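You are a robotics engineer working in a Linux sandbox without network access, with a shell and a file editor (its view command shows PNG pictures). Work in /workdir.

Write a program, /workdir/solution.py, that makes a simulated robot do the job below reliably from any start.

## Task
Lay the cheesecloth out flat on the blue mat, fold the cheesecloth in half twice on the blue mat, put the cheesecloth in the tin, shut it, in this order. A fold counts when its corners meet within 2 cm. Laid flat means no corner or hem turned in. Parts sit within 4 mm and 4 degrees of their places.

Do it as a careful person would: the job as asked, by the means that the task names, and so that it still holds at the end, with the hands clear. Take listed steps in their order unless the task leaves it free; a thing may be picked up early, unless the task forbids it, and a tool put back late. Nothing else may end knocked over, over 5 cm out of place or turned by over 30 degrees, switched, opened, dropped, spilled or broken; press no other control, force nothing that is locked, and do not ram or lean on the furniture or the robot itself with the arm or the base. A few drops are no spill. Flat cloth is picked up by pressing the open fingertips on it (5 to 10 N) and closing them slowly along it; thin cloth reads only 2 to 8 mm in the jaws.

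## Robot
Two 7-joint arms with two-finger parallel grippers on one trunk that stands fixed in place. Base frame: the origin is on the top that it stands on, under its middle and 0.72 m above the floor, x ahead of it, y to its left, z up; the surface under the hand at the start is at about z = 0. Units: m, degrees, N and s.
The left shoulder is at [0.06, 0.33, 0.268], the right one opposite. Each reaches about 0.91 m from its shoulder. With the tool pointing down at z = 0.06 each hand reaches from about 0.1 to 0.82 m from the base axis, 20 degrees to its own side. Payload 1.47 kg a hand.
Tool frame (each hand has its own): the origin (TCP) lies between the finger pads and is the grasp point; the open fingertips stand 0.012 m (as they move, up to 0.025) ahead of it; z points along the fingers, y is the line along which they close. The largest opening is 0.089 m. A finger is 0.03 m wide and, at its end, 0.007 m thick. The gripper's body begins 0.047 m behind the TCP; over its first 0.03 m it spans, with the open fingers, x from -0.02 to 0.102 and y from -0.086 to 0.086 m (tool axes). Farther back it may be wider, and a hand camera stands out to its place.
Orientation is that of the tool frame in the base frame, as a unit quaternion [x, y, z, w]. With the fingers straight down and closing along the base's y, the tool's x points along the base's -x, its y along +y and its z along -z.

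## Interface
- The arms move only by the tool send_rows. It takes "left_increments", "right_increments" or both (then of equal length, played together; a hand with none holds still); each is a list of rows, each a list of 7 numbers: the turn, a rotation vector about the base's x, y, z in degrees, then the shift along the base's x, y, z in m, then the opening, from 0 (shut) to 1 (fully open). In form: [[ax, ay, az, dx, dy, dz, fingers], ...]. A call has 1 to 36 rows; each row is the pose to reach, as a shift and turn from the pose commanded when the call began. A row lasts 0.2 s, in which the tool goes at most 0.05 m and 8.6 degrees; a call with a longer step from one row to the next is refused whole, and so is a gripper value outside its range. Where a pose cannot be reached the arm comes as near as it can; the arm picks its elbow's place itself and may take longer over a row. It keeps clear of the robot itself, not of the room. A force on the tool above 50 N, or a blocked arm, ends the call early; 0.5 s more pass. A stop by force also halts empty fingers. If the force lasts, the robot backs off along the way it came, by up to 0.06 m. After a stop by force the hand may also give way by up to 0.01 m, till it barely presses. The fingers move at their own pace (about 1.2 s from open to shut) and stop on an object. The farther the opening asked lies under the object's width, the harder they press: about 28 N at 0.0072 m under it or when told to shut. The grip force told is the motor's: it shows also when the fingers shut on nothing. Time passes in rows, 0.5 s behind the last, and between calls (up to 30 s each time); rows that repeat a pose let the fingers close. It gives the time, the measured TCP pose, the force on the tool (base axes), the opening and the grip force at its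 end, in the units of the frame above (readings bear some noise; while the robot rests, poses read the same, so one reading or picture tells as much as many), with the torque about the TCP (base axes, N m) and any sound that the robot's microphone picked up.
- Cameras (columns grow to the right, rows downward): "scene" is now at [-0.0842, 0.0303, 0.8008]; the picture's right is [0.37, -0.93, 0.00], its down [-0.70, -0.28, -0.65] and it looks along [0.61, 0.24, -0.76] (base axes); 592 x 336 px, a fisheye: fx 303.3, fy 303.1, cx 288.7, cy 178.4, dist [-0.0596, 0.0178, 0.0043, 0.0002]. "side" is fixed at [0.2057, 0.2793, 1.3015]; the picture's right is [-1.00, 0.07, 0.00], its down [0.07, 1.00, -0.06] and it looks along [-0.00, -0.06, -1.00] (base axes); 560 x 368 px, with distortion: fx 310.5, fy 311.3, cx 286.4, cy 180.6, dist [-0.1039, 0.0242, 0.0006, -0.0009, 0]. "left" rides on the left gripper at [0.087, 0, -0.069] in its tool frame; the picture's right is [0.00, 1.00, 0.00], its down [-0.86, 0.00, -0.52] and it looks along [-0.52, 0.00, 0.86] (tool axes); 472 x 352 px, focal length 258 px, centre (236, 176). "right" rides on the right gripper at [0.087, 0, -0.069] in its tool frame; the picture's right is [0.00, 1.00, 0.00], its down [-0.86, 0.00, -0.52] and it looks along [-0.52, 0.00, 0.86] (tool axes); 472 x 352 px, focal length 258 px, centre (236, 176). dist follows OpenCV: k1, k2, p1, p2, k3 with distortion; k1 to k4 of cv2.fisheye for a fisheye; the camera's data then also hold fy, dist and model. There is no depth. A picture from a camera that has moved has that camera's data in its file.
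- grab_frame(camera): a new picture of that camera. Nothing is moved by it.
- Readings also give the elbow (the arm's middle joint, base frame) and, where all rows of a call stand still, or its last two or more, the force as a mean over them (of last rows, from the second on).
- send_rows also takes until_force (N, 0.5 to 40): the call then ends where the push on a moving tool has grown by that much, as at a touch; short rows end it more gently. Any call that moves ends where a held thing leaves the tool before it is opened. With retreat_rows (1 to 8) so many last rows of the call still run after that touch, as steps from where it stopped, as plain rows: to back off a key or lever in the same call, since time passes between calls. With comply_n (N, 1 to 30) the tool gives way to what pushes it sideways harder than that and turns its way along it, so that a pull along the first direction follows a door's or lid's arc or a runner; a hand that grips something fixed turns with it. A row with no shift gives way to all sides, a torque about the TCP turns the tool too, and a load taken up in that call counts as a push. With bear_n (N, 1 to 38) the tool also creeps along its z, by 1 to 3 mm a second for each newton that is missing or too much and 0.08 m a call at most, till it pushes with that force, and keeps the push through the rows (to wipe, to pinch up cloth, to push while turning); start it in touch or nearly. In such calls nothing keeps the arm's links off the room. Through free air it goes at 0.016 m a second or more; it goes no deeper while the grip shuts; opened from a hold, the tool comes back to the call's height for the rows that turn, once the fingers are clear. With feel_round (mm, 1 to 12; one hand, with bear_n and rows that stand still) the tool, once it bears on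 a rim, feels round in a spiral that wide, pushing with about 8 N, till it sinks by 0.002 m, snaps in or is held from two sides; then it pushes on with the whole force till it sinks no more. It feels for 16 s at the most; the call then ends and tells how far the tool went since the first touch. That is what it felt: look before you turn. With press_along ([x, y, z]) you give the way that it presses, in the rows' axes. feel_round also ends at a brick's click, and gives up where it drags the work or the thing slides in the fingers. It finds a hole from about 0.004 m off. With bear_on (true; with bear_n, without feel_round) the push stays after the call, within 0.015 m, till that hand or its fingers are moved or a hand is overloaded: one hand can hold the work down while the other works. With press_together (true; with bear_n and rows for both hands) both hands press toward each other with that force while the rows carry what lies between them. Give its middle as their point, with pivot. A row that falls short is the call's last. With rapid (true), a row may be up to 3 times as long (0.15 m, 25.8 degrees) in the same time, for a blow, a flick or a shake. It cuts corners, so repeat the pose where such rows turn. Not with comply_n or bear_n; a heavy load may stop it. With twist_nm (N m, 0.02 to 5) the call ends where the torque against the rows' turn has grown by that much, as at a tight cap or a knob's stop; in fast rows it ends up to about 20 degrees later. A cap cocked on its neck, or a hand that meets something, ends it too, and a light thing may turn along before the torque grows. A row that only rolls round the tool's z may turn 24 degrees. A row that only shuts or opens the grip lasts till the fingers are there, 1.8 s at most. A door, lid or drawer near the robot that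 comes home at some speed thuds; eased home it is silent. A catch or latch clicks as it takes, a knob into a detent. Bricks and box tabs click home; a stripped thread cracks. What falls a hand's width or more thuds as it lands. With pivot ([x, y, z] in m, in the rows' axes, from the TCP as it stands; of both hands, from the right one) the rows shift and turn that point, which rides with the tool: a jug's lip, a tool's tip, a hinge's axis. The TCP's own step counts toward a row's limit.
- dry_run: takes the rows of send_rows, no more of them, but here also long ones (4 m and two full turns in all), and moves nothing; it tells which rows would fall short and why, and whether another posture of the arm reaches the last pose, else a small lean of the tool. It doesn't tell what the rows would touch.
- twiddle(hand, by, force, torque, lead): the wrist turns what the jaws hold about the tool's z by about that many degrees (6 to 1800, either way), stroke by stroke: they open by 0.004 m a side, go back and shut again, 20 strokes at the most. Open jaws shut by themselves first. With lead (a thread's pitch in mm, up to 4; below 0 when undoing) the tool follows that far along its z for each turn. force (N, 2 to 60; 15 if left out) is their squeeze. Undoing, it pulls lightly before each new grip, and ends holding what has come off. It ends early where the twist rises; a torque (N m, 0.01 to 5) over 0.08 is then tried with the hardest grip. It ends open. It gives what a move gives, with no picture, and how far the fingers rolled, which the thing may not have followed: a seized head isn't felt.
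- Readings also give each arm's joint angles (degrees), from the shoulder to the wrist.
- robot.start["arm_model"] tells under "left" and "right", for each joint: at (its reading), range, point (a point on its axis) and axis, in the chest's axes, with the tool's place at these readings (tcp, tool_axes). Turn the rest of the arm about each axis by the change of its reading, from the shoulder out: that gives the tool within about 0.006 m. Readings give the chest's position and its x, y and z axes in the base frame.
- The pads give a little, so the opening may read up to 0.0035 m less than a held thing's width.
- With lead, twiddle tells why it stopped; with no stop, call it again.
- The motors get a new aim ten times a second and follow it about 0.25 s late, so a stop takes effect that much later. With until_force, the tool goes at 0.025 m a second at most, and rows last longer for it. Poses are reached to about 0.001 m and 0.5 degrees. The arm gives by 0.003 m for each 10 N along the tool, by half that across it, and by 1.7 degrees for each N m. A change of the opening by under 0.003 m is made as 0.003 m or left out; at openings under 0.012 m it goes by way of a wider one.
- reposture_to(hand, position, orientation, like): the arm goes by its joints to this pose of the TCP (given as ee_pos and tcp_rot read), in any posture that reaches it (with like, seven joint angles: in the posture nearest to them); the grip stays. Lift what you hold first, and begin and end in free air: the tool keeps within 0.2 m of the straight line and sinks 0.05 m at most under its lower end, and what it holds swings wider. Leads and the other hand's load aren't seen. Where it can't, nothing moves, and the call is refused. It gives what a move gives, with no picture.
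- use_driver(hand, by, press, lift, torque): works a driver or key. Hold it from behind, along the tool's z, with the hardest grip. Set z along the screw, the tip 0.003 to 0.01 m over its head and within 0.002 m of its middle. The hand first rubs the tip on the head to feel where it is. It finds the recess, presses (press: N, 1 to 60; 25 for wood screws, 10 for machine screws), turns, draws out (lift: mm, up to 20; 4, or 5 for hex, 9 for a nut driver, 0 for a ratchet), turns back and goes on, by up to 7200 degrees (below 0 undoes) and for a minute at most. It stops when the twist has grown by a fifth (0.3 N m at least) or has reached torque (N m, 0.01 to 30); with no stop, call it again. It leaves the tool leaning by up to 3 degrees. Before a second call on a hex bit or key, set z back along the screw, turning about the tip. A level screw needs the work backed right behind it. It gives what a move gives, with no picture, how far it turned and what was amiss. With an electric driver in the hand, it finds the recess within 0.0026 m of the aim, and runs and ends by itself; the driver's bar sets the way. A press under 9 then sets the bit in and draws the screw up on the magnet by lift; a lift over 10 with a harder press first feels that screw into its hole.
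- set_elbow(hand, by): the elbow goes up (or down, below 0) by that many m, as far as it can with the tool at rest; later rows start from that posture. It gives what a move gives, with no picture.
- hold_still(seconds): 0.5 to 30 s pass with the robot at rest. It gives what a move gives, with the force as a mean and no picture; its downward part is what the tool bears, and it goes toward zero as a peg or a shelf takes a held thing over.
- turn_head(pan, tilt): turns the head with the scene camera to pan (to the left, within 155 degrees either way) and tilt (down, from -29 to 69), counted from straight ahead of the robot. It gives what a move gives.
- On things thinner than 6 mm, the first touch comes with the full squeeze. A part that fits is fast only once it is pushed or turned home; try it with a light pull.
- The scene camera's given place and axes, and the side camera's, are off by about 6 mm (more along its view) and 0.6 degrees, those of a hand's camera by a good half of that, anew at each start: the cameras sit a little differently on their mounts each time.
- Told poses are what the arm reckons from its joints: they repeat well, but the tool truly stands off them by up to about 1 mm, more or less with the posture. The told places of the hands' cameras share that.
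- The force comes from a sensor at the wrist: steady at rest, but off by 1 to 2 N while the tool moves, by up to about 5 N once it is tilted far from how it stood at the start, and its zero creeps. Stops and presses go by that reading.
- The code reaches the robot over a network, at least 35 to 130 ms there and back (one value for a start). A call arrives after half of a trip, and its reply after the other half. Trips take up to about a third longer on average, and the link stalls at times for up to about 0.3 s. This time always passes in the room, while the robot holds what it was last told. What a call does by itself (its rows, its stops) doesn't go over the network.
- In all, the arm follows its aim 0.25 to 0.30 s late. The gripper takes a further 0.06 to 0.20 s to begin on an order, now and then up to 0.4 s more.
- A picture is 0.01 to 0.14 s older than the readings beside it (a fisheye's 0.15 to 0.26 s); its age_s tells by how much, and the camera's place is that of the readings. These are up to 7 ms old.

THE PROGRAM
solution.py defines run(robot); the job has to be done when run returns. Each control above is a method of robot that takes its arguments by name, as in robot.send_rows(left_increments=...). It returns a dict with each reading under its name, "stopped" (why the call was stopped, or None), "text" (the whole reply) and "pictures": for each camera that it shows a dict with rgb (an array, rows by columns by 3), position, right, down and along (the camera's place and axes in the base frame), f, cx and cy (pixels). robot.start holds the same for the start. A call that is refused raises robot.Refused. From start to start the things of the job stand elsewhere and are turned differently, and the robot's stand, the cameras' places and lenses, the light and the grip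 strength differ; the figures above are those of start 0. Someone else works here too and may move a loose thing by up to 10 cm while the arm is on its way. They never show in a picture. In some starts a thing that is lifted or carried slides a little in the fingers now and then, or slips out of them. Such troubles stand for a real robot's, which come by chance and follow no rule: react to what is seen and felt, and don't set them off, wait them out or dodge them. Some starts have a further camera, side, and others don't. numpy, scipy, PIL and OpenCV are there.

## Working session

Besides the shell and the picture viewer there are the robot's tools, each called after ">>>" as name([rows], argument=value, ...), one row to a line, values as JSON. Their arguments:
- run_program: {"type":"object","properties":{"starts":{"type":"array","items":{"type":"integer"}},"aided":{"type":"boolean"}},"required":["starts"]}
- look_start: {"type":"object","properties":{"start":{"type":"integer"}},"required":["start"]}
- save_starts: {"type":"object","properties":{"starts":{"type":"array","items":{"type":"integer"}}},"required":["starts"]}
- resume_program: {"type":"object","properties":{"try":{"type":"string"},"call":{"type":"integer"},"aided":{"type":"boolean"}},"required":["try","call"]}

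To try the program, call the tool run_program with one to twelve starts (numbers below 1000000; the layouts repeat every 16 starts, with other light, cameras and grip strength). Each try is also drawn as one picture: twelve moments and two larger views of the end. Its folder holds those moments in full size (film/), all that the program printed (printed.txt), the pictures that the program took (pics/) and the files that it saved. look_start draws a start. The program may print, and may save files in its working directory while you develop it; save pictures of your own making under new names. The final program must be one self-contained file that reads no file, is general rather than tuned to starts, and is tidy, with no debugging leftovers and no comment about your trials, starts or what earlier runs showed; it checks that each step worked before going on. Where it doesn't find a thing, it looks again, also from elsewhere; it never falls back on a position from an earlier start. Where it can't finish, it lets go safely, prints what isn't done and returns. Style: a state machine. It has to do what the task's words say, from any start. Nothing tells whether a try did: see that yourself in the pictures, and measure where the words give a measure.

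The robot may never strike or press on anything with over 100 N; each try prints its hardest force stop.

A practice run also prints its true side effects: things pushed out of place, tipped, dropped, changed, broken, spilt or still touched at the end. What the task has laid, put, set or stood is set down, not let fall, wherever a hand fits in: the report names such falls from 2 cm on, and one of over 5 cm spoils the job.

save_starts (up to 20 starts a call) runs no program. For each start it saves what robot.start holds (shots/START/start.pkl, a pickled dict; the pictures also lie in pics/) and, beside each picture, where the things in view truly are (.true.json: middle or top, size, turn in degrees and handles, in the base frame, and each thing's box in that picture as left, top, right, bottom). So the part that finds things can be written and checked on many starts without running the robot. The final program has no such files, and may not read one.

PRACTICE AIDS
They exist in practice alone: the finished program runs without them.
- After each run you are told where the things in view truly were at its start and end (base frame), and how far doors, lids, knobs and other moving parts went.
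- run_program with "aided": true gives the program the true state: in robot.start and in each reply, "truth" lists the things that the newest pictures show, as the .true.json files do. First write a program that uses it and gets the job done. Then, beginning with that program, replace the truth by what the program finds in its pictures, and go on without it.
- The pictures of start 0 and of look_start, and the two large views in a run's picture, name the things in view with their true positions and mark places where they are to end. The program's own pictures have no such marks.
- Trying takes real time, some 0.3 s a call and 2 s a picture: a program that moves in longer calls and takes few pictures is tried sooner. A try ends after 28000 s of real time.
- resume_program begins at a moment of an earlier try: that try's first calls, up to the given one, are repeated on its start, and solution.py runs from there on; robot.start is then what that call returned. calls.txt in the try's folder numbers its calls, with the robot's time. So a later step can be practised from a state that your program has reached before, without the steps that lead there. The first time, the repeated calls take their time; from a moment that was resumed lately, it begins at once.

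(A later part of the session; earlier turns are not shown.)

View /workdir/pics/m_scene0.png

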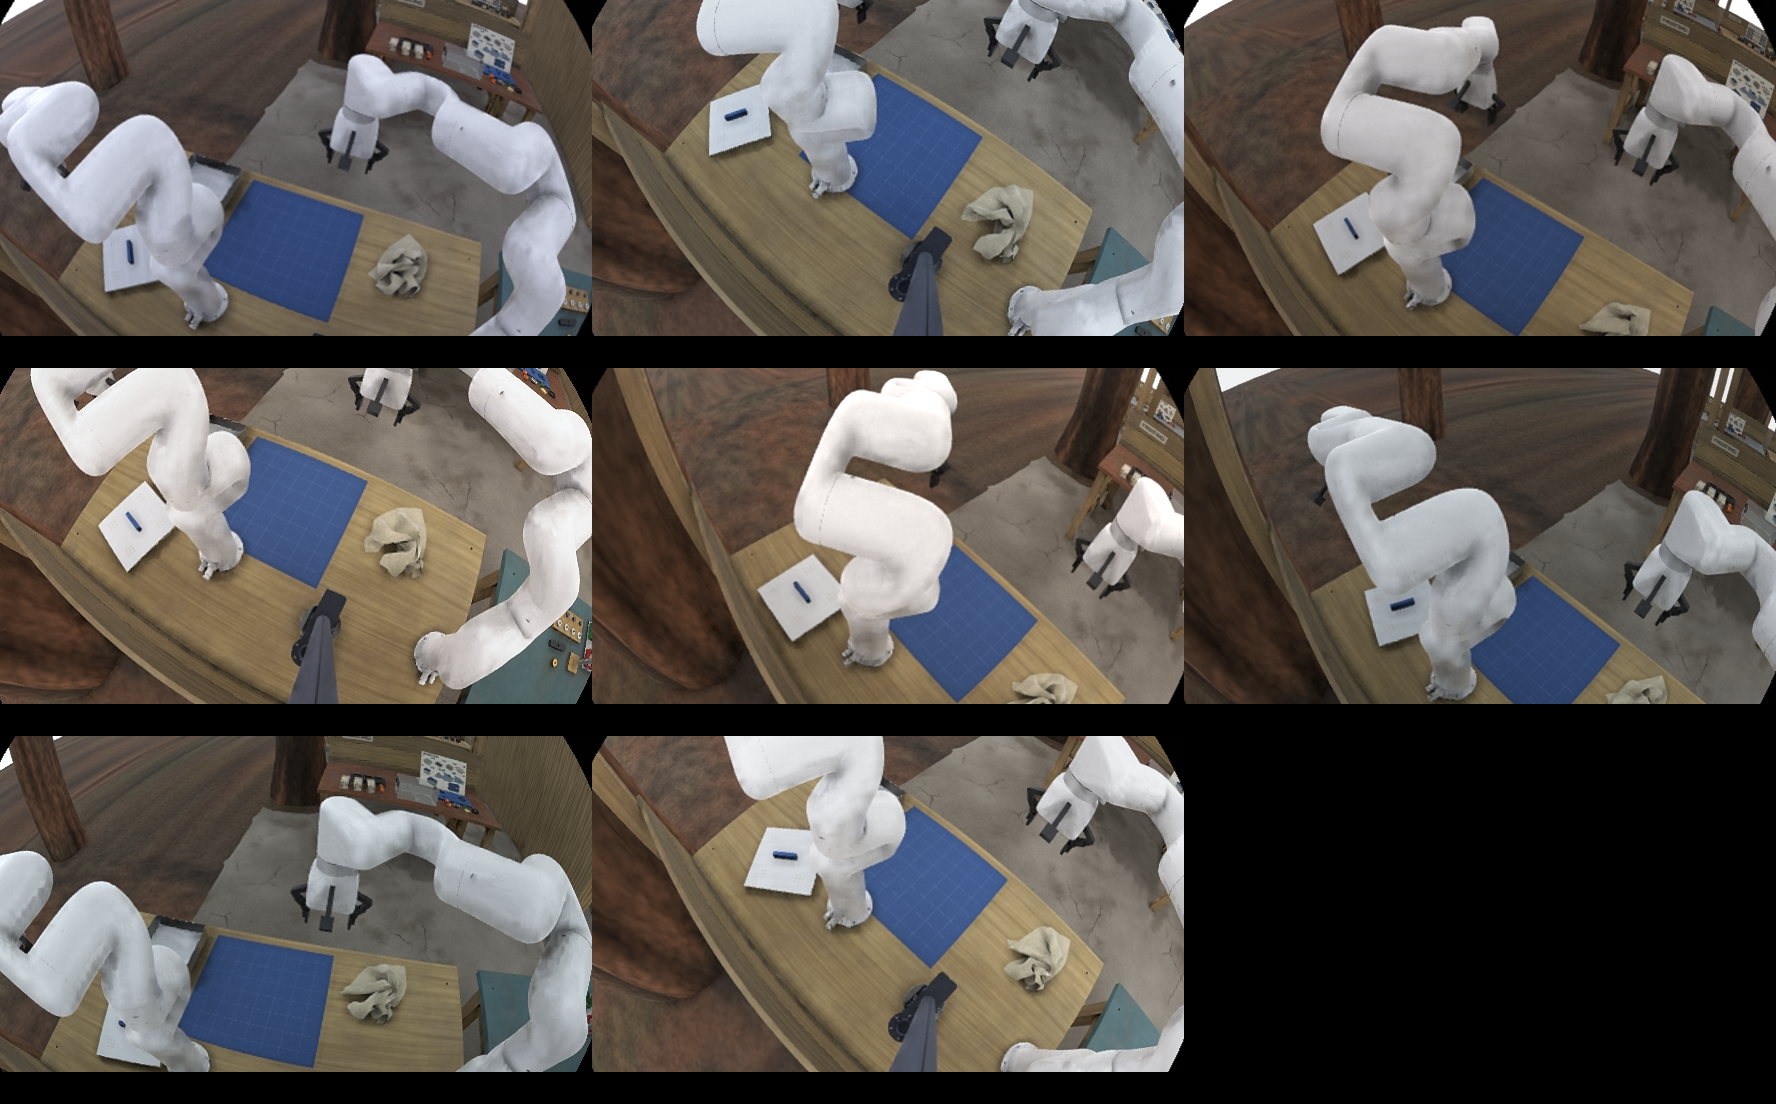

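View /workdir/pics/m_scene1.png

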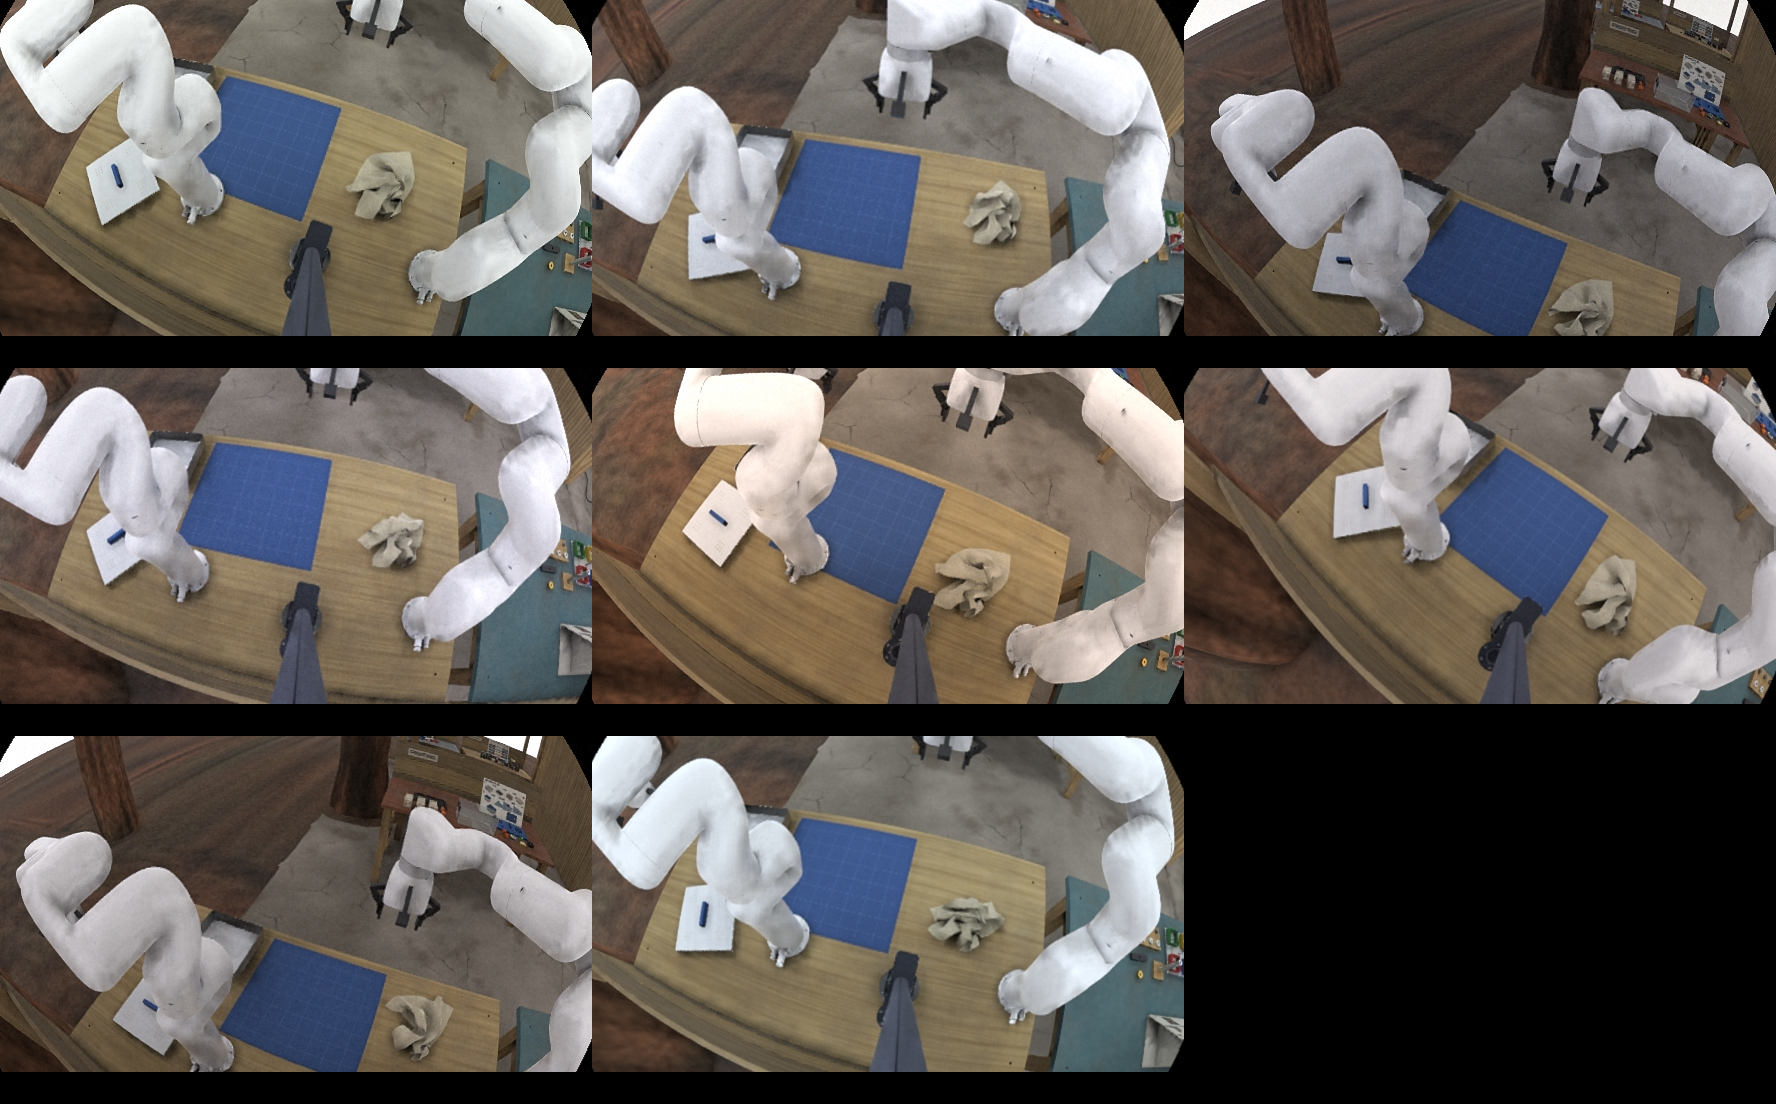

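View /workdir/pics/m_side0.png

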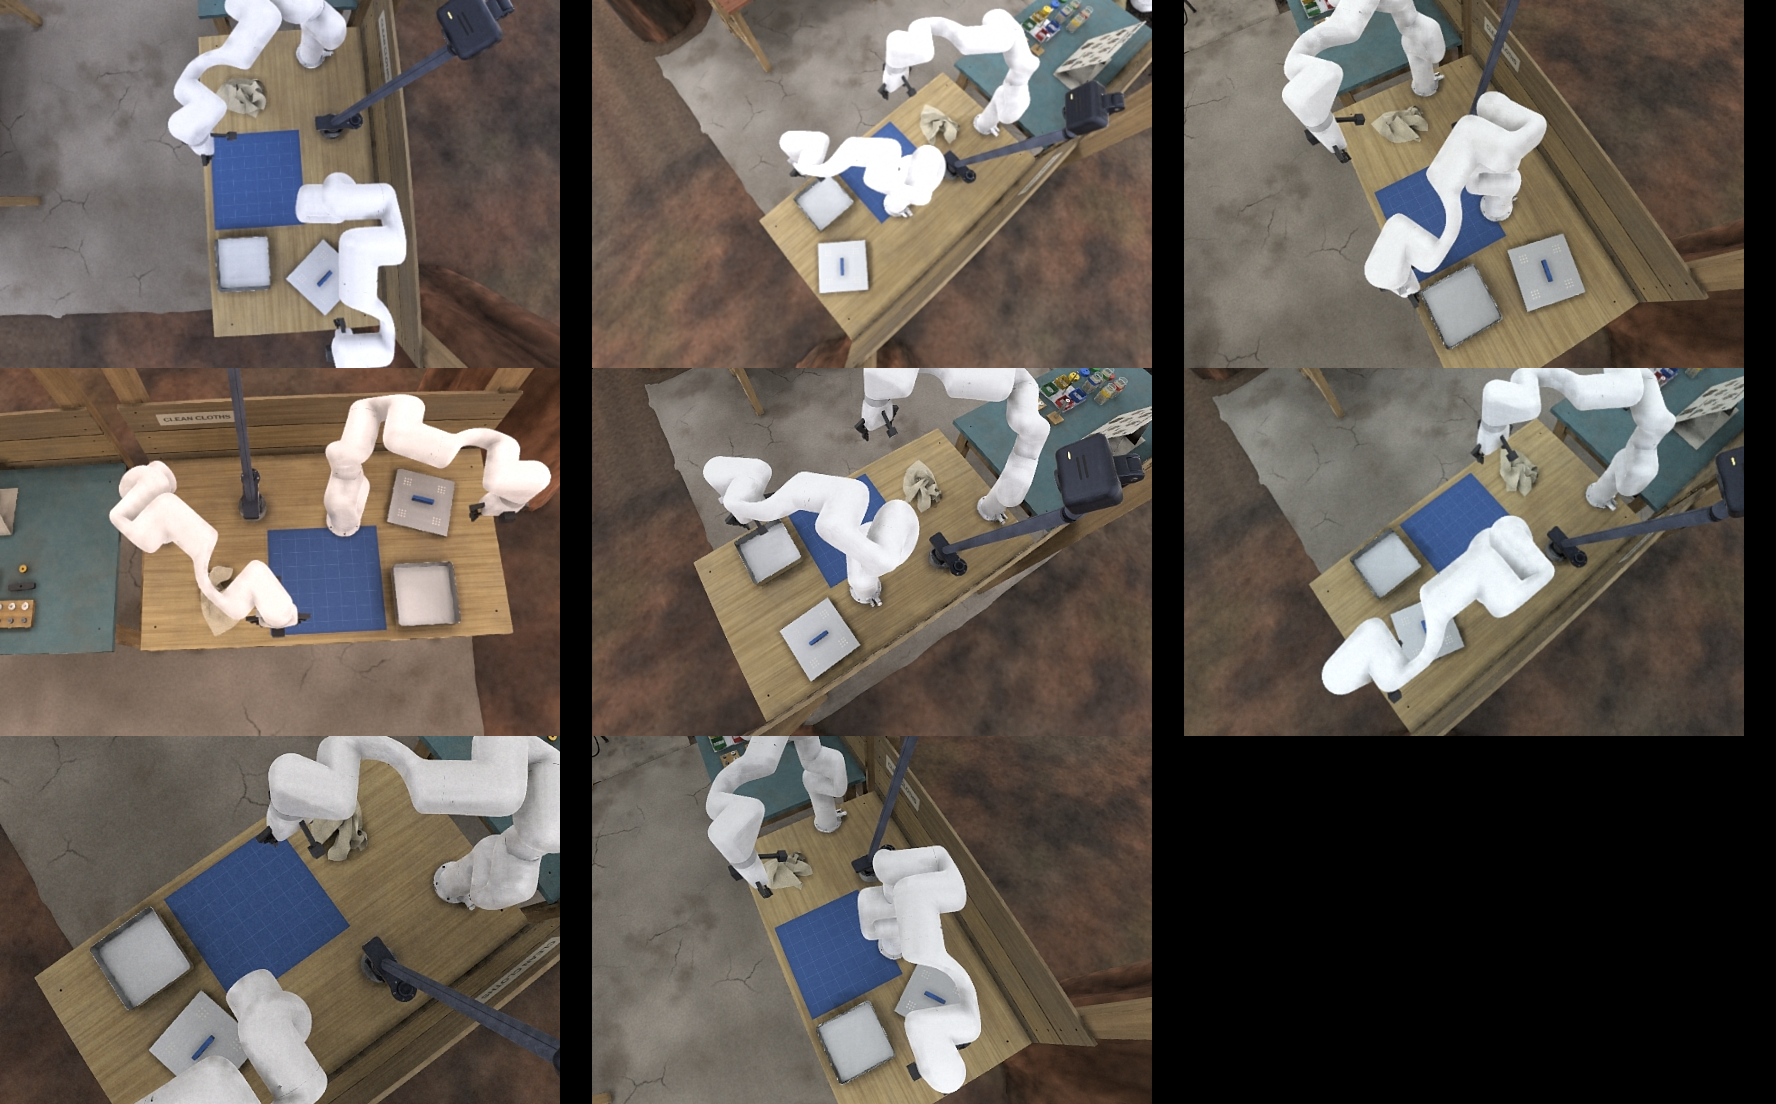

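View /workdir/pics/m_side1.png

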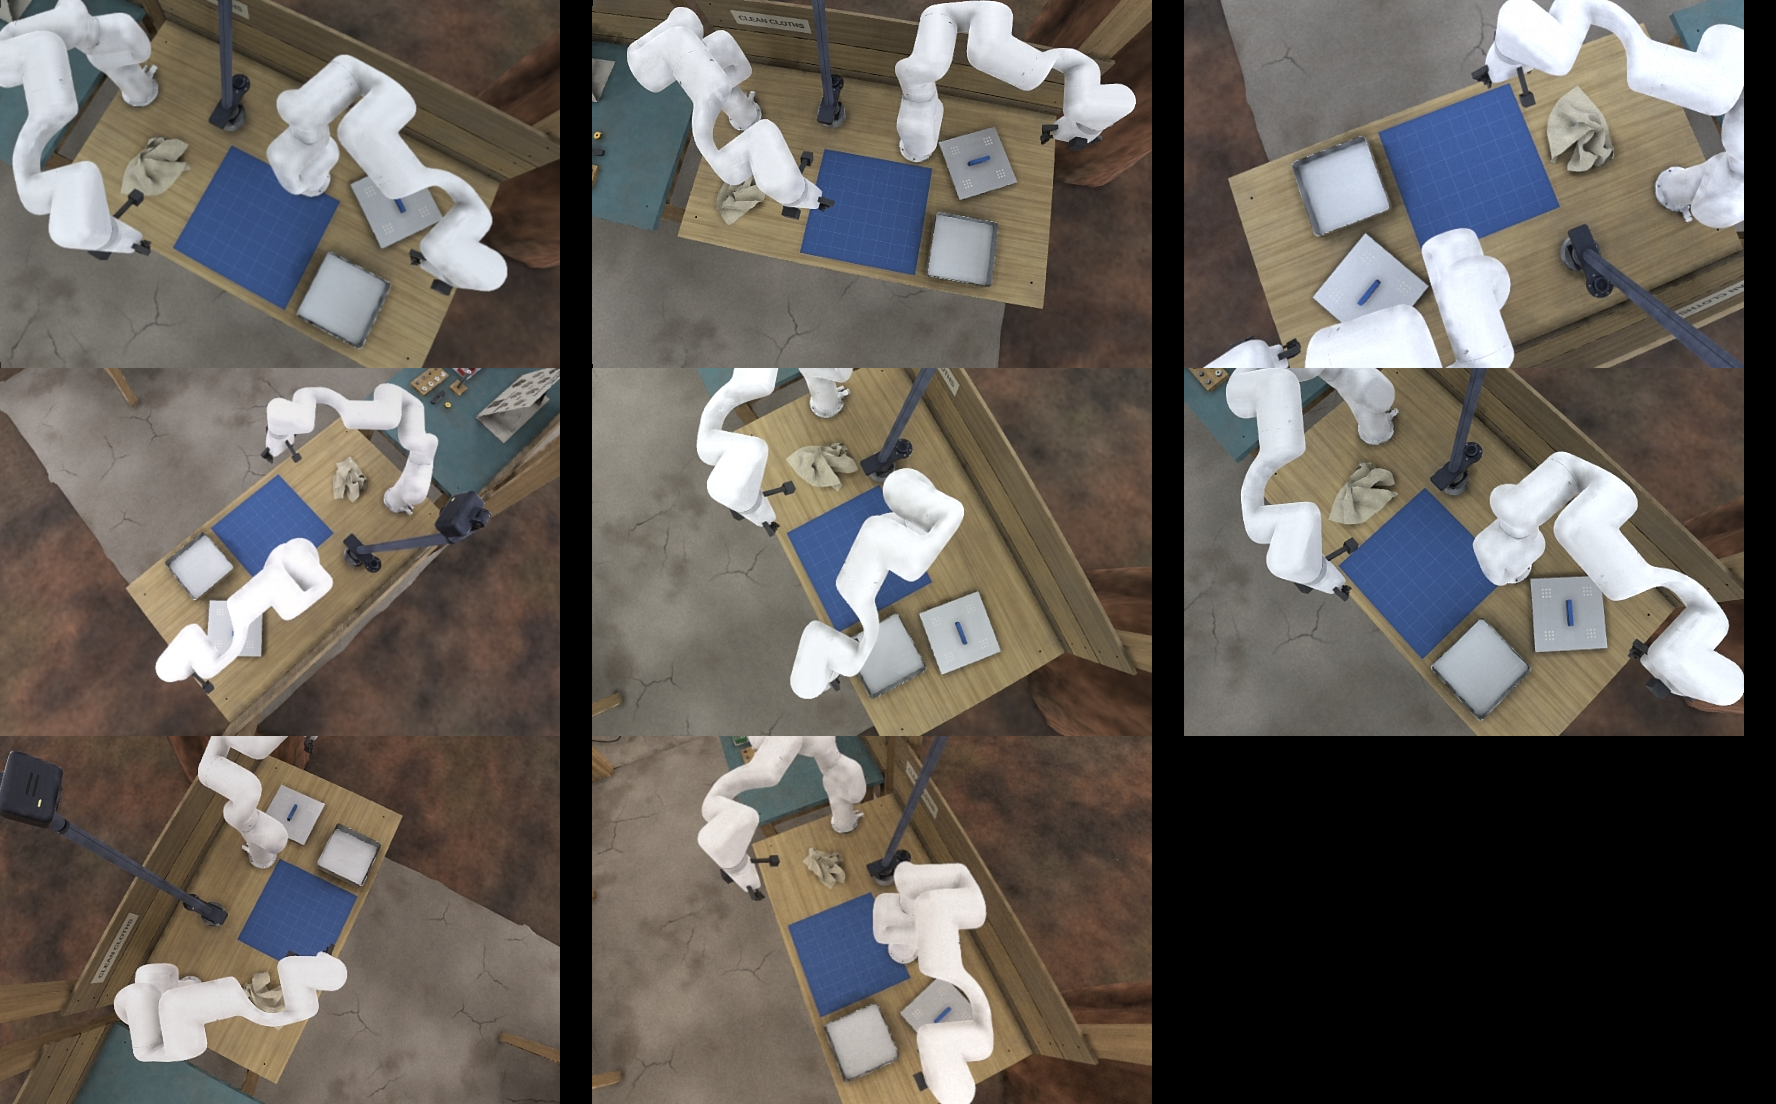

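```bash
cd /workdir; mkdir -p dev; cat > dev/base.py <<'E'
import math, time, pickle
import numpy as np
import cv2
from scipy.spatial.transform import Rotation as Rot

def down(yaw=0.0, tilt=0.0):
    """tool pointing down; yaw about base z; at yaw 0 closes along y and the camera is toward -x"""
    R0 = Rot.from_quat([0, 1, 0, 0])
    return Rot.from_euler('z', yaw, degrees=True) * Rot.from_euler('y', tilt, degrees=True) * R0

class Bot:
    def __init__(s, robot):
        s.r = robot; s.last = robot.start
        s.grip = {h: min(1.0, s.last[h+'_finger_gap']/0.0887) for h in ('left','right')}
        for h in s.grip:
            if s.grip[h] < 0.1: s.grip[h] = 0.0
        s.n = 0
    def pos(s, h): return np.array(s.last[h+'_ee_pos'], float)
    def rot(s, h): return Rot.from_quat(s.last[h+'_tcp_rot'])
    def gap(s, h): return s.last[h+'_finger_gap']
    def force(s, h): return np.array(s.last[h+'_ft_force'])
    def take(s, r):
        s.last = {**s.last, **r}; 
        if r.get('stopped'): print('  stopped:', r['stopped'])
        return r
    def move(s, speed=0.2, turn=40, hold=0, kw={}, **goals):
        """goals: hand=(pos, rot, grip)"""
        plan = {}; n = 1
        for h, (p, R, g) in goals.items():
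            p0, R0 = s.pos(h), s.rot(h)
            dp = np.zeros(3) if p is None else np.array(p, float) - p0
            rv = np.zeros(3) if R is None else (R * R0.inv()).as_rotvec(degrees=True)
            g = s.grip[h] if g is None else g
            plan[h] = (dp, rv, s.grip[h], g); s.grip[h] = g
            n = max(n, math.ceil(np.linalg.norm(dp)/(speed*0.2)), math.ceil(np.linalg.norm(rv)/(turn*0.2)))
        done = 0
        while done < n:
            k = min(36-hold, n-done)
            args = {}
            for h, (dp, rv, g0, g1) in plan.items():
                rows = [list(map(float, [*(rv*i/n), *(dp*i/n), g1])) for i in range(1, k+1)]
                rows += [rows[-1]]*hold
                args[h+'_increments'] = rows
            r = s.take(s.r.send_rows(**args, **kw)); done += k
            if r['stopped']: break
        return r
    def pic(s, cam, name=None):
        r = s.take(s.r.grab_frame(camera=cam)); p = r['pictures'][cam]
        s.n += 1
        pickle.dump((p, {k:v for k,v in r.items() if k!='pictures'}), open(f'p{s.n:03d}_{name or ""}_{cam}.pkl','wb'))
        return p
    def cloth(s):
        for t in s.last.get('truth', []):
            if t['name'] == 'cheesecloth': return t
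E
cat > dev/e1.py <<'E'
def run(robot):
    import os
    print(os.getcwd(), os.listdir('.'))
    b = Bot(robot)
    print(robot.start.get('truth'))
    tr = robot.start['truth']
    if isinstance(tr, dict): print(tr.keys())
    c = b.cloth(); cen = np.array(c['centre'])
    t0=time.time()
    r = b.move(right=([cen[0]+0.0, cen[1], 0.2], down(0,20), 1))
    print(time.time()-t0, r.keys(), list(r['pictures']), r['text'])
    b.pic('right','heap')
    oc = np.array(c['own_corners']); d = np.linalg.norm(oc[:,:2]-cen[:2],axis=1); k = oc[np.argmax(d)]
    u = (cen-k)[:2]; u/=np.linalg.norm(u)
    g = k[:2]+0.025*u
    b.move(right=([g[0],g[1],0.05], down(0), 0.5))
    b.pic('right','above')
    r=b.move(right=([g[0],g[1],0.0], None, None), speed=0.03, kw=dict(until_force=4)); print(r['text'])
    b.pic('right','touch')
    r=b.take(robot.send_rows(right_increments=[[0,0,0,0,0,0,0.5]]*2+[[0,0,0,0,0,0,float(x)] for x in np.linspace(0.5,0,10)]+[[0]*7]*3, bear_n=7)); print(r['text']); b.grip['right']=0
    b.pic('right','pinched')
    r=b.move(right=([g[0]-0.1,g[1]+0.1,0.2], None, None)); print(r['text'])
    b.pic('right','lift'); print(b.cloth())
    r=b.move(right=([0.33,0.0,0.48], None, None), hold=5); print(r['text'])
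    r=b.take(robot.turn_head(pan=0,tilt=50)); print(r['text'], list(r['pictures']))
    b.pic('scene','hang'); print(b.cloth())
    b.pic('right','hang')
    b.move(left=([0.3,0.45,0.33], None, None))
    print(time.time()-t0)
E
cat dev/base.py dev/e1.py > solution.py; pip list 2>&1 | head -40; python3 -c "import mujoco; print(mujoco.__version__)"
```

```text
bash: line 103: pip: command not found
3.10.0
```

>>> run_program(starts=[0], aided=true)

```text
start 0: the program ran to its end; ended at 21 s after 15 calls; force stops 0; side effects: strain cloth is still touched; picture: runs/002_start0/film.png
truly, at the start (base frame, m): cheesecloth middle [0.357, -0.159, 0.017], its own corners [[0.275, -0.187, 0.003], [0.284, -0.099, 0.001], [0.316, -0.063, 0.001], [0.497, -0.163, 0.002]], 32% lying open; blue mat top [0.325, 0.2, 0.003], turned 90.0 degrees; tin top [0.402, 0.54, 0.004], turned 90.0 degrees; tin lid middle [0.073, 0.624, 0.02], turned 43.0 degrees
truly, at the end (base frame, m): cheesecloth middle [0.323, -0.004, 0.262], its own corners [[0.374, 0.044, 0.195], [0.282, -0.055, 0.078], [0.395, 0.043, 0.201], [0.356, 0.004, 0.46]], 16% lying open; blue mat top [0.325, 0.2, 0.003], turned 90.0 degrees; tin top [0.402, 0.54, 0.004], turned 90.0 degrees; tin lid middle [0.073, 0.624, 0.02], turned 43.0 degrees; tin middle [0.402, 0.54, 0.025], turned 90.0 degrees
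]
right_elbow: [0.061, -0.322, 0.566]
right joints allow a turn about the tool's z of: [320.0, -30.0]
chest position: [0.0001, 0.0, 0.2679]
chest axes: [[1.0, 0.0, 0.0], [0.0, 1.0, 0.0], [0.0, 0.0, 1.0]]
head pan, tilt: [21.8, 49.2]
{'name': 'cheesecloth', 'centre': [0.344, -0.116, 0.045], 'corners': [[0.256, -0.137, 0.005], [0.316, -0.225, 0.013], [0.396, -0.058, 0.177], [0.338, -0.019, 0.071]], 'top_z': 0.18, 'own_corners': [[0.304, -0.224, 0.006], [0.255, -0.108, 0.001], [0.301, -0.03, 0.001], [0.396, -0.058, 0.177]], 'lies_open': 0.22}
time: 17.0
left_ee_pos: [0.0678, 0.7306, 0.3282]
left_tcp_rot: [-0.001, 1.0, 0.0, -0.001]
left_ft_force: [0.0, 0.1, 0.0]
left_mean force: [0.04, 0.03, -0.05]
left_ft_torque: [-0.01, 0.01, -0.01]
left_finger_gap: 0.0887
left_gripper_force: 0.0
left_joint angles: [-85.2, -15.3, -3.2, 116.3, -0.9, 79.0, 92.0]
left_elbow: [0.0549, 0.3039, 0.565]
right_ee_pos: [0.3299, -0.0008, 0.4795]
right_tcp_rot: [0.002, 1.0, -0.002, -0.002]
right_ft_force: [0.2, 0.3, -0.3]
right_mean force: [0.01, 0.02, 0.16]
right_ft_torque: [-0.05, 0.03, -0.01]
right_finger_gap: 0.0023
right_gripper_force: 28.3
right_joint angles: [37.3, -2.4, 12.8, 77.3, 0.6, 105.4, -129.6]
right_elbow: [0.0839, -0.297, 0.563]
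right joints allow a turn about the tool's z of: [300.0, -40.0]
chest position: [0.0001, 0.0, 0.2679]
chest axes: [[1.0, 0.0, 0.0], [0.0, 1.0, 0.0], [0.0, 0.0, 1.0]]
head pan, tilt: [21.8, 49.2]
time: 18.3
left_ee_pos: [0.0678, 0.7305, 0.3282]
left_tcp_rot: [-0.001, 1.0, 0.0, -0.001]
left_ft_force: [-0.1, 0.1, 0.0]
left_ft_torque: [-0.02, -0.01, 0.0]
left_finger_gap: 0.0887
left_gripper_force: 0.1
left_joint angles: [-85.2, -15.3, -3.2, 116.3, -0.9, 79.0, 92.0]
left_elbow: [0.0549, 0.3039, 0.565]
right_ee_pos: [0.3299, -0.0008, 0.4796]
right_tcp_rot: [0.002, 1.0, -0.002, -0.002]
right_ft_force: [0.3, 0.2, -0.2]
right_ft_torque: [-0.03, 0.04, -0.01]
right_finger_gap: 0.0023
right_gripper_force: 27.2
right_joint angles: [37.3, -2.4, 12.8, 77.3, 0.6, 105.4, -129.6]
right_elbow: [0.0839, -0.297, 0.563]
chest position: [0.0001, 0.0, 0.2679]
chest axes: [[1.0, 0.0, 0.0], [0.0, 1.0, 0.0], [0.0, 0.0, 1.0]]
head pan, tilt: [0.1, 50.0] []
{'name': 'cheesecloth', 'centre': [0.321, -0.002, 0.262], 'corners': [[0.264, -0.041, 0.087], [0.375, -0.059, 0.166], [0.4, 0.045, 0.202], [0.264, 0.059, 0.17]], 'top_z': 0.462, 'own_corners': [[0.378, 0.045, 0.195], [0.272, -0.047, 0.078], [0.4, 0.045, 0.202], [0.356, 0.004, 0.46]], 'lies_open': 0.16}
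75.18587803840637
```

```bash
cd /workdir; ls -R runs/002_start0; cat runs/002_start0/calls.txt; head -120 runs/002_start0/printed.txt
```

```text
runs/002_start0:
calls.txt
film
film.png
p001_heap_right.pkl
p002_above_right.pkl
p003_touch_right.pkl
p004_pinched_right.pkl
p005_lift_right.pkl
p006_hang_scene.pkl
p007_hang_right.pkl
pics
printed.txt
solution.py

runs/002_start0/film:
00_0s.png
01_0s.png
02_6s.png
03_6s.png
04_12s.png
05_12s.png
06_17s.png
07_17s.png
08_18s.png
09_18s.png
10_21s.png
11_21s.png

runs/002_start0/pics:
000_left.json
000_left.png
000_right.json
000_right.png
000_scene.json
000_scene.png
000_side.json
000_side.png
002_right.json
002_right.png
004_right.json
004_right.png
007_right.json
007_right.png
010_right.json
010_right.png
012_right.json
012_right.png
016_scene.json
016_scene.png
017_right.json
017_right.png
1 2.0 s send_rows
2 2.0 s grab_frame
3 3.8 s send_rows
4 3.9 s grab_frame
5 5.9 s send_rows
6 5.9 s grab_frame
7 11.7 s send_rows
8 11.8 s grab_frame
9 13.8 s send_rows
10 13.8 s grab_frame
11 17.0 s send_rows
12 18.3 s turn_head
13 18.4 s grab_frame
14 18.4 s grab_frame
15 21.2 s send_rows
/workdir/runs/002_start0 ['.link', 'solution.py', 'printed.txt', 'pics']
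[{'name': 'cheesecloth', 'centre': [0.357, -0.159, 0.017], 'corners': [[0.277, -0.201, 0.006], [0.436, -0.227, 0.013], [0.497, -0.163, 0.002], [0.316, -0.063, 0.001]], 'top_z': 0.051, 'own_corners': [[0.275, -0.187, 0.003], [0.284, -0.099, 0.001], [0.316, -0.063, 0.001], [0.497, -0.163, 0.002]], 'lies_open': 0.32}, {'name': 'blue mat', 'top': [0.325, 0.2, 0.003], 'size': [0.4, 0.38], 'yaw': 90.0}, {'name': 'tin', 'top': [0.402, 0.54, 0.004], 'size': [0.208, 0.208], 'yaw': 90.0}, {'name': 'tin lid', 'centre': [0.073, 0.624, 0.02], 'size': [0.224, 0.224, 0.04], 'yaw': 43.0, 'tilt': 0, 'foot_top_z': [0.0, 0.04]}]
3.541898012161255 dict_keys(['stopped', 'text', 'time', 'left_ee_pos', 'left_tcp_rot', 'left_ft_force', 'left_ft_torque', 'left_finger_gap', 'left_gripper_force', 'left_joint angles', 'left_elbow', 'right_ee_pos', 'right_tcp_rot', 'right_ft_force', 'right_ft_torque', 'right_finger_gap', 'right_gripper_force', 'right_joint angles', 'right_elbow', "right joints allow a turn about the tool's z of", 'chest position', 'chest axes', 'head pan, tilt', 'truth', 'pictures']) [] time: 2.0
left_ee_pos: [0.0678, 0.7305, 0.3282]
left_tcp_rot: [-0.001, 1.0, 0.0, 0.0]
left_ft_force: [-0.1, -0.1, 0.1]
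left_ft_torque: [0.01, -0.02, 0.0]
left_finger_gap: 0.0887
left_gripper_force: 0.0
left_joint angles: [-85.2, -15.2, -3.2, 116.3, -0.9, 79.0, 92.0]
left_elbow: [0.055, 0.3041, 0.5651]
right_ee_pos: [0.3571, -0.1592, 0.2001]
right_tcp_rot: [-0.001, 0.985, 0.002, -0.173]
right_ft_force: [-0.4, -0.2, 0.1]
right_ft_torque: [0.03, -0.05, 0.0]
right_finger_gap: 0.0887
right_gripper_force: 0.0
right_joint angles: [26.8, -8.0, -2.3, 128.9, 8.2, 77.3, -158.7]
right_elbow: [0.0712, -0.327, 0.565]
right joints allow a turn about the tool's z of: [330.0, -10.0]
chest position: [0.0001, 0.0, 0.2679]
chest axes: [[1.0, -0.0001, 0.0], [0.0001, 1.0, 0.0], [0.0, 0.0, 1.0]]
head pan, tilt: [21.8, 49.2]
  stopped: stopped in row 6 (right hand): the force on the tool changed by as much as was asked; the commanded pose now lies on the row's line, as far along as the tool got
time: 5.9
left_ee_pos: [0.0678, 0.7305, 0.3282]
left_tcp_rot: [-0.001, 1.0, 0.0, -0.001]
left_ft_force: [0.0, 0.2, -0.2]
left_ft_torque: [-0.03, 0.0, 0.0]
left_finger_gap: 0.0887
left_gripper_force: 0.0
left_joint angles: [-85.2, -15.3, -3.1, 116.3, -0.9, 79.0, 92.0]
left_elbow: [0.0551, 0.3039, 0.564]
right_ee_pos: [0.4726, -0.1621, 0.0257]
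right_tcp_rot: [0.002, 1.0, -0.002, 0.0]
right_ft_force: [0.3, 0.2, 1.1]
right_ft_torque: [-0.02, 0.03, 0.0]
right_finger_gap: 0.0441
right_gripper_force: 0.5
right_joint angles: [24.6, 16.8, -2.3, 134.0, 1.0, 29.4, -158.3]
right_elbow: [0.1828, -0.2759, 0.5331]
right joints allow a turn about the tool's z of: [360.0, -60.0]
chest position: [0.0001, 0.0, 0.2679]
chest axes: [[1.0, 0.0, 0.0], [0.0, 1.0, 0.0], [0.0, 0.0, 1.0]]
head pan, tilt: [21.8, 49.2]
stopped in row 6 (right hand): the force on the tool changed by as much as was asked; the commanded pose now lies on the row's line, as far along as the tool got
time: 11.7
left_ee_pos: [0.0678, 0.7305, 0.3282]
left_tcp_rot: [-0.001, 1.0, 0.0, -0.001]
left_ft_force: [0.0, 0.0, 0.0]
left_mean force: [-0.01, 0.08, -0.02]
left_ft_torque: [-0.01, 0.0, 0.0]
left_finger_gap: 0.0887
left_gripper_force: 0.0
left_joint angles: [-85.2, -15.3, -3.1, 116.3, -0.9, 79.0, 92.0]
left_elbow: [0.0551, 0.3039, 0.564]
right_ee_pos: [0.4733, -0.1618, 0.0263]
right_tcp_rot: [0.003, 1.0, -0.002, -0.001]
right_ft_force: [-0.7, -0.4, 6.4]
right_mean force: [-0.39, -0.23, 6.94]
right_ft_torque: [-0.02, 0.08, 0.0]
right_finger_gap: 0.0023
right_gripper_force: 27.9
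right_joint angles: [24.4, 16.8, -2.1, 133.7, 1.0, 29.6, -158.2]
right_elbow: [0.1841, -0.2761, 0.533]
right joints allow a turn about the tool's z of: [360.0, -60.0]
chest position: [0.0001, 0.0, 0.2679]
chest axes: [[1.0, 0.0, 0.0001], [0.0, 1.0, 0.0], [-0.0001, 0.0, 1.0]]
head pan, tilt: [21.8, 49.2]
time: 13.8
left_ee_pos: [0.0678, 0.7305, 0.3282]
left_tcp_rot: [-0.001, 1.0, 0.0, -0.001]
left_ft_force: [0.0, -0.1, -0.1]
left_ft_torque: [0.01, -0.01, 0.0]
left_finger_gap: 0.0887
left_gripper_force: 0.1
left_joint angles: [-85.2, -15.3, -3.2, 116.3, -0.9, 79.0, 92.0]
left_elbow: [0.0551, 0.3039, 0.564]
right_ee_pos: [0.3702, -0.0623, 0.1971]
right_tcp_rot: [0.002, 1.0, -0.002, -0.002]
right_ft_force: [0.2, 0.2, -0.1]
right_ft_torque: [-0.03, 0.04, -0.01]
right_finger_gap: 0.0023
right_gripper_force: 27.6
right_joint angles: [33.8, -9.1, 6.8, 132.1, 1.2, 57.3, -140.0]
right_elbow: [0.061, -0.322, 0.566]
right joints allow a turn about the tool's z of: [320.0, -30.0]
chest position: [0.0001, 0.0, 0.2679]
chest axes: [[1.0, 0.0, 0.0], [0.0, 1.0, 0.0], [0.0, 0.0, 1.0]]
head pan, tilt: [21.8, 49.2]
{'name': 'cheesecloth', 'centre': [0.344, -0.116, 0.045], 'corners': [[0.256, -0.137, 0.005], [0.316, -0.225, 0.013], [0.396, -0.058, 0.177], [0.338, -0.019, 0.071]], 'top_z': 0.18, 'own_corners': [[0.304, -0.224, 0.006], [0.255, -0.108, 0.001], [0.301, -0.03, 0.001], [0.396, -0.058, 0.177]], 'lies_open': 0.22}
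time: 17.0
left_ee_pos: [0.0678, 0.7306, 0.3282]
left_tcp_rot: [-0.001, 1.0, 0.0, -0.001]
left_ft_force: [0.0, 0.1, 0.0]
left_mean force: [0.04, 0.03, -0.05]
left_ft_torque: [-0.01, 0.01, -0.01]
left_finger_gap: 0.0887
left_gripper_force: 0.0
left_joint angles: [-85.2, -15.3, -3.2, 116.3, -0.9, 79.0, 92.0]
left_elbow: [0.0549, 0.3039, 0.565]
right_ee_pos: [0.3299, -0.0008, 0.4795]
right_tcp_rot: [0.002, 1.0, -0.002, -0.002]
right_ft_force: [0.2, 0.3, -0.3]
right_mean force: [0.01, 0.02, 0.16]
right_ft_torque: [-0.05, 0.03, -0.01]
right_finger_gap: 0.0023
right_gripper_force: 28.3
right_joint angles: [37.3, -2.4, 12.8, 77.3, 0.6, 105.4, -129.6]
right_elbow: [0.0839, -0.297, 0.563]
right joints allow a turn about the tool's z of: [300.0, -40.0]
chest position: [0.0001, 0.0, 0.2679]
chest axes: [[1.0, 0.0, 0.0], [0.0, 1.0, 0.0], [0.0, 0.0, 1.0]]
head pan, tilt: [21.8, 49.2]
time: 18.3
left_ee_pos: [0.0678, 0.7305, 0.3282]
left_tcp_rot: [-0.001, 1.0, 0.0, -0.001]
left_ft_force: [-0.1, 0.1, 0.0]
left_ft_torque: [-0.02, -0.01, 0.0]
left_finger_gap: 0.0887
```

View /workdir/runs/002_start0/film.png

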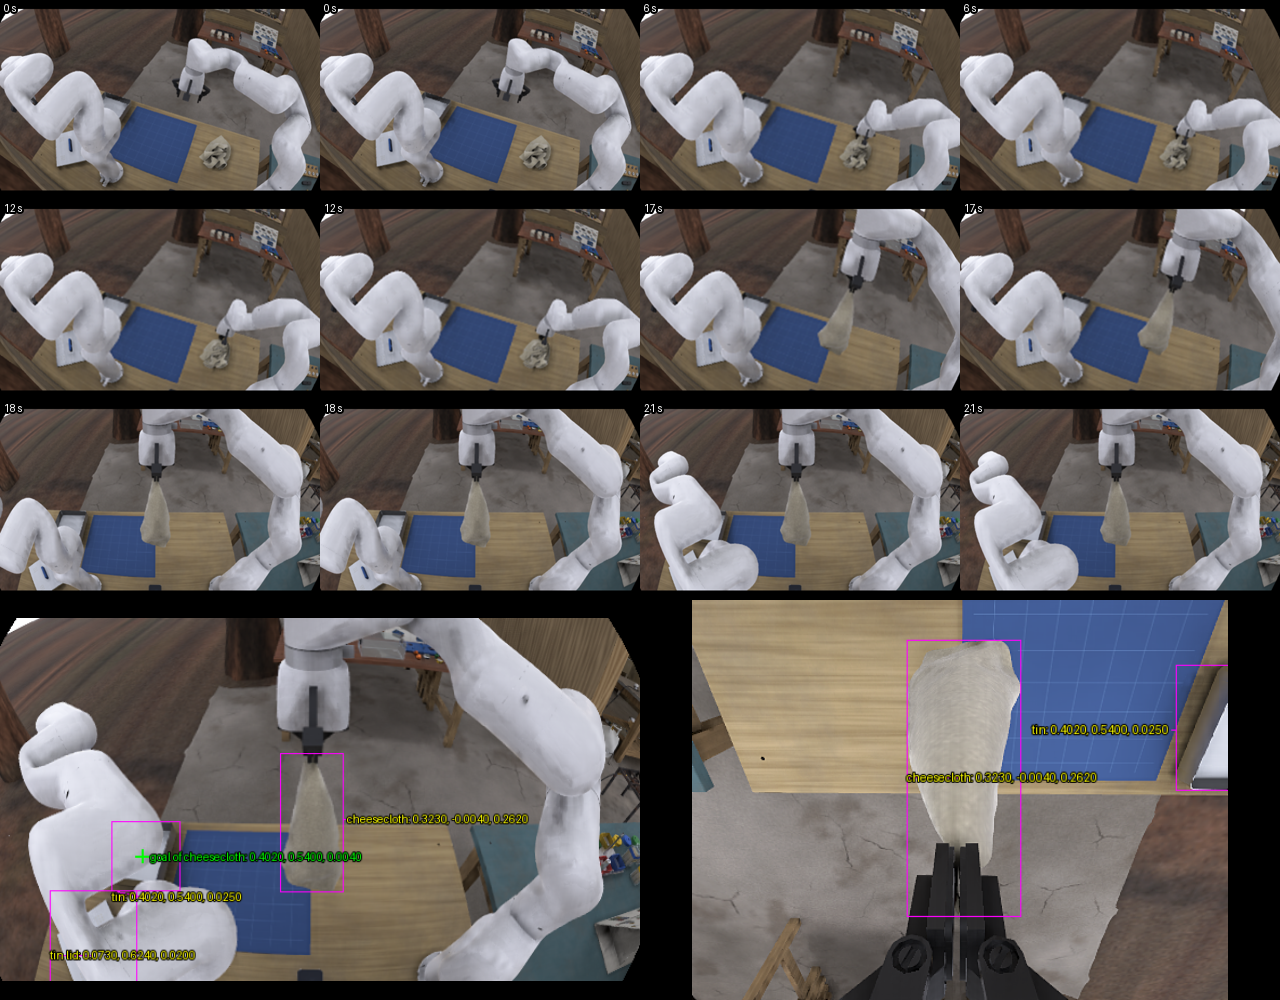

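```bash
cd /workdir; cat > dev/mont.py <<'E'
import sys, glob, pickle
from PIL import Image, ImageDraw
def mont(files, out, cols=3, scale=1.0):
    ims=[]
    for f in files:
        if f.endswith('.pkl'): im=Image.fromarray(pickle.load(open(f,'rb'))[0]['rgb'])
        else: im=Image.open(f).convert('RGB')
        if scale!=1: im=im.resize((int(im.width*scale),int(im.height*scale)),Image.LANCZOS)
        ImageDraw.Draw(im).text((3,3),'/'.join(f.split('/')[-3:]).replace('runs/','').replace('pics/',''),fill=(255,0,0)); ims.append(im)
    w=max(i.width for i in ims); h=max(i.height for i in ims)
    cols=min(cols,len(ims))
    W=Image.new('RGB',(w*cols,h*((len(ims)+cols-1)//cols)))
    for i,im in enumerate(ims): W.paste(im,((i%cols)*w,(i//cols)*h))
    W.save(out)
if __name__=='__main__':
    mont(sys.argv[4:], sys.argv[1], int(sys.argv[2]), float(sys.argv[3]))
E
python3 dev/mont.py pics/a.png 2 1.5 runs/002_start0/p00[1-4]*.pkl; python3 -c "
import importlib.metadata as m
print(sorted((d.metadata['Name'],d.version) for d in m.distributions()))"
```

```text
[('PyOpenGL', '3.1.10'), ('absl-py', '2.2.2'), ('etils', '1.12.0'), ('fsspec', '2024.12.0'), ('glfw', '2.10.0'), ('importlib_resources', '6.4.4'), ('mujoco', '3.10.0'), ('numpy', '2.3.5'), ('opencv-python-headless', '4.12.0.88'), ('pillow', '12.3.0'), ('scipy', '1.16.1'), ('typing_extensions', '4.15.0'), ('zipp', '3.21.0')]
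```

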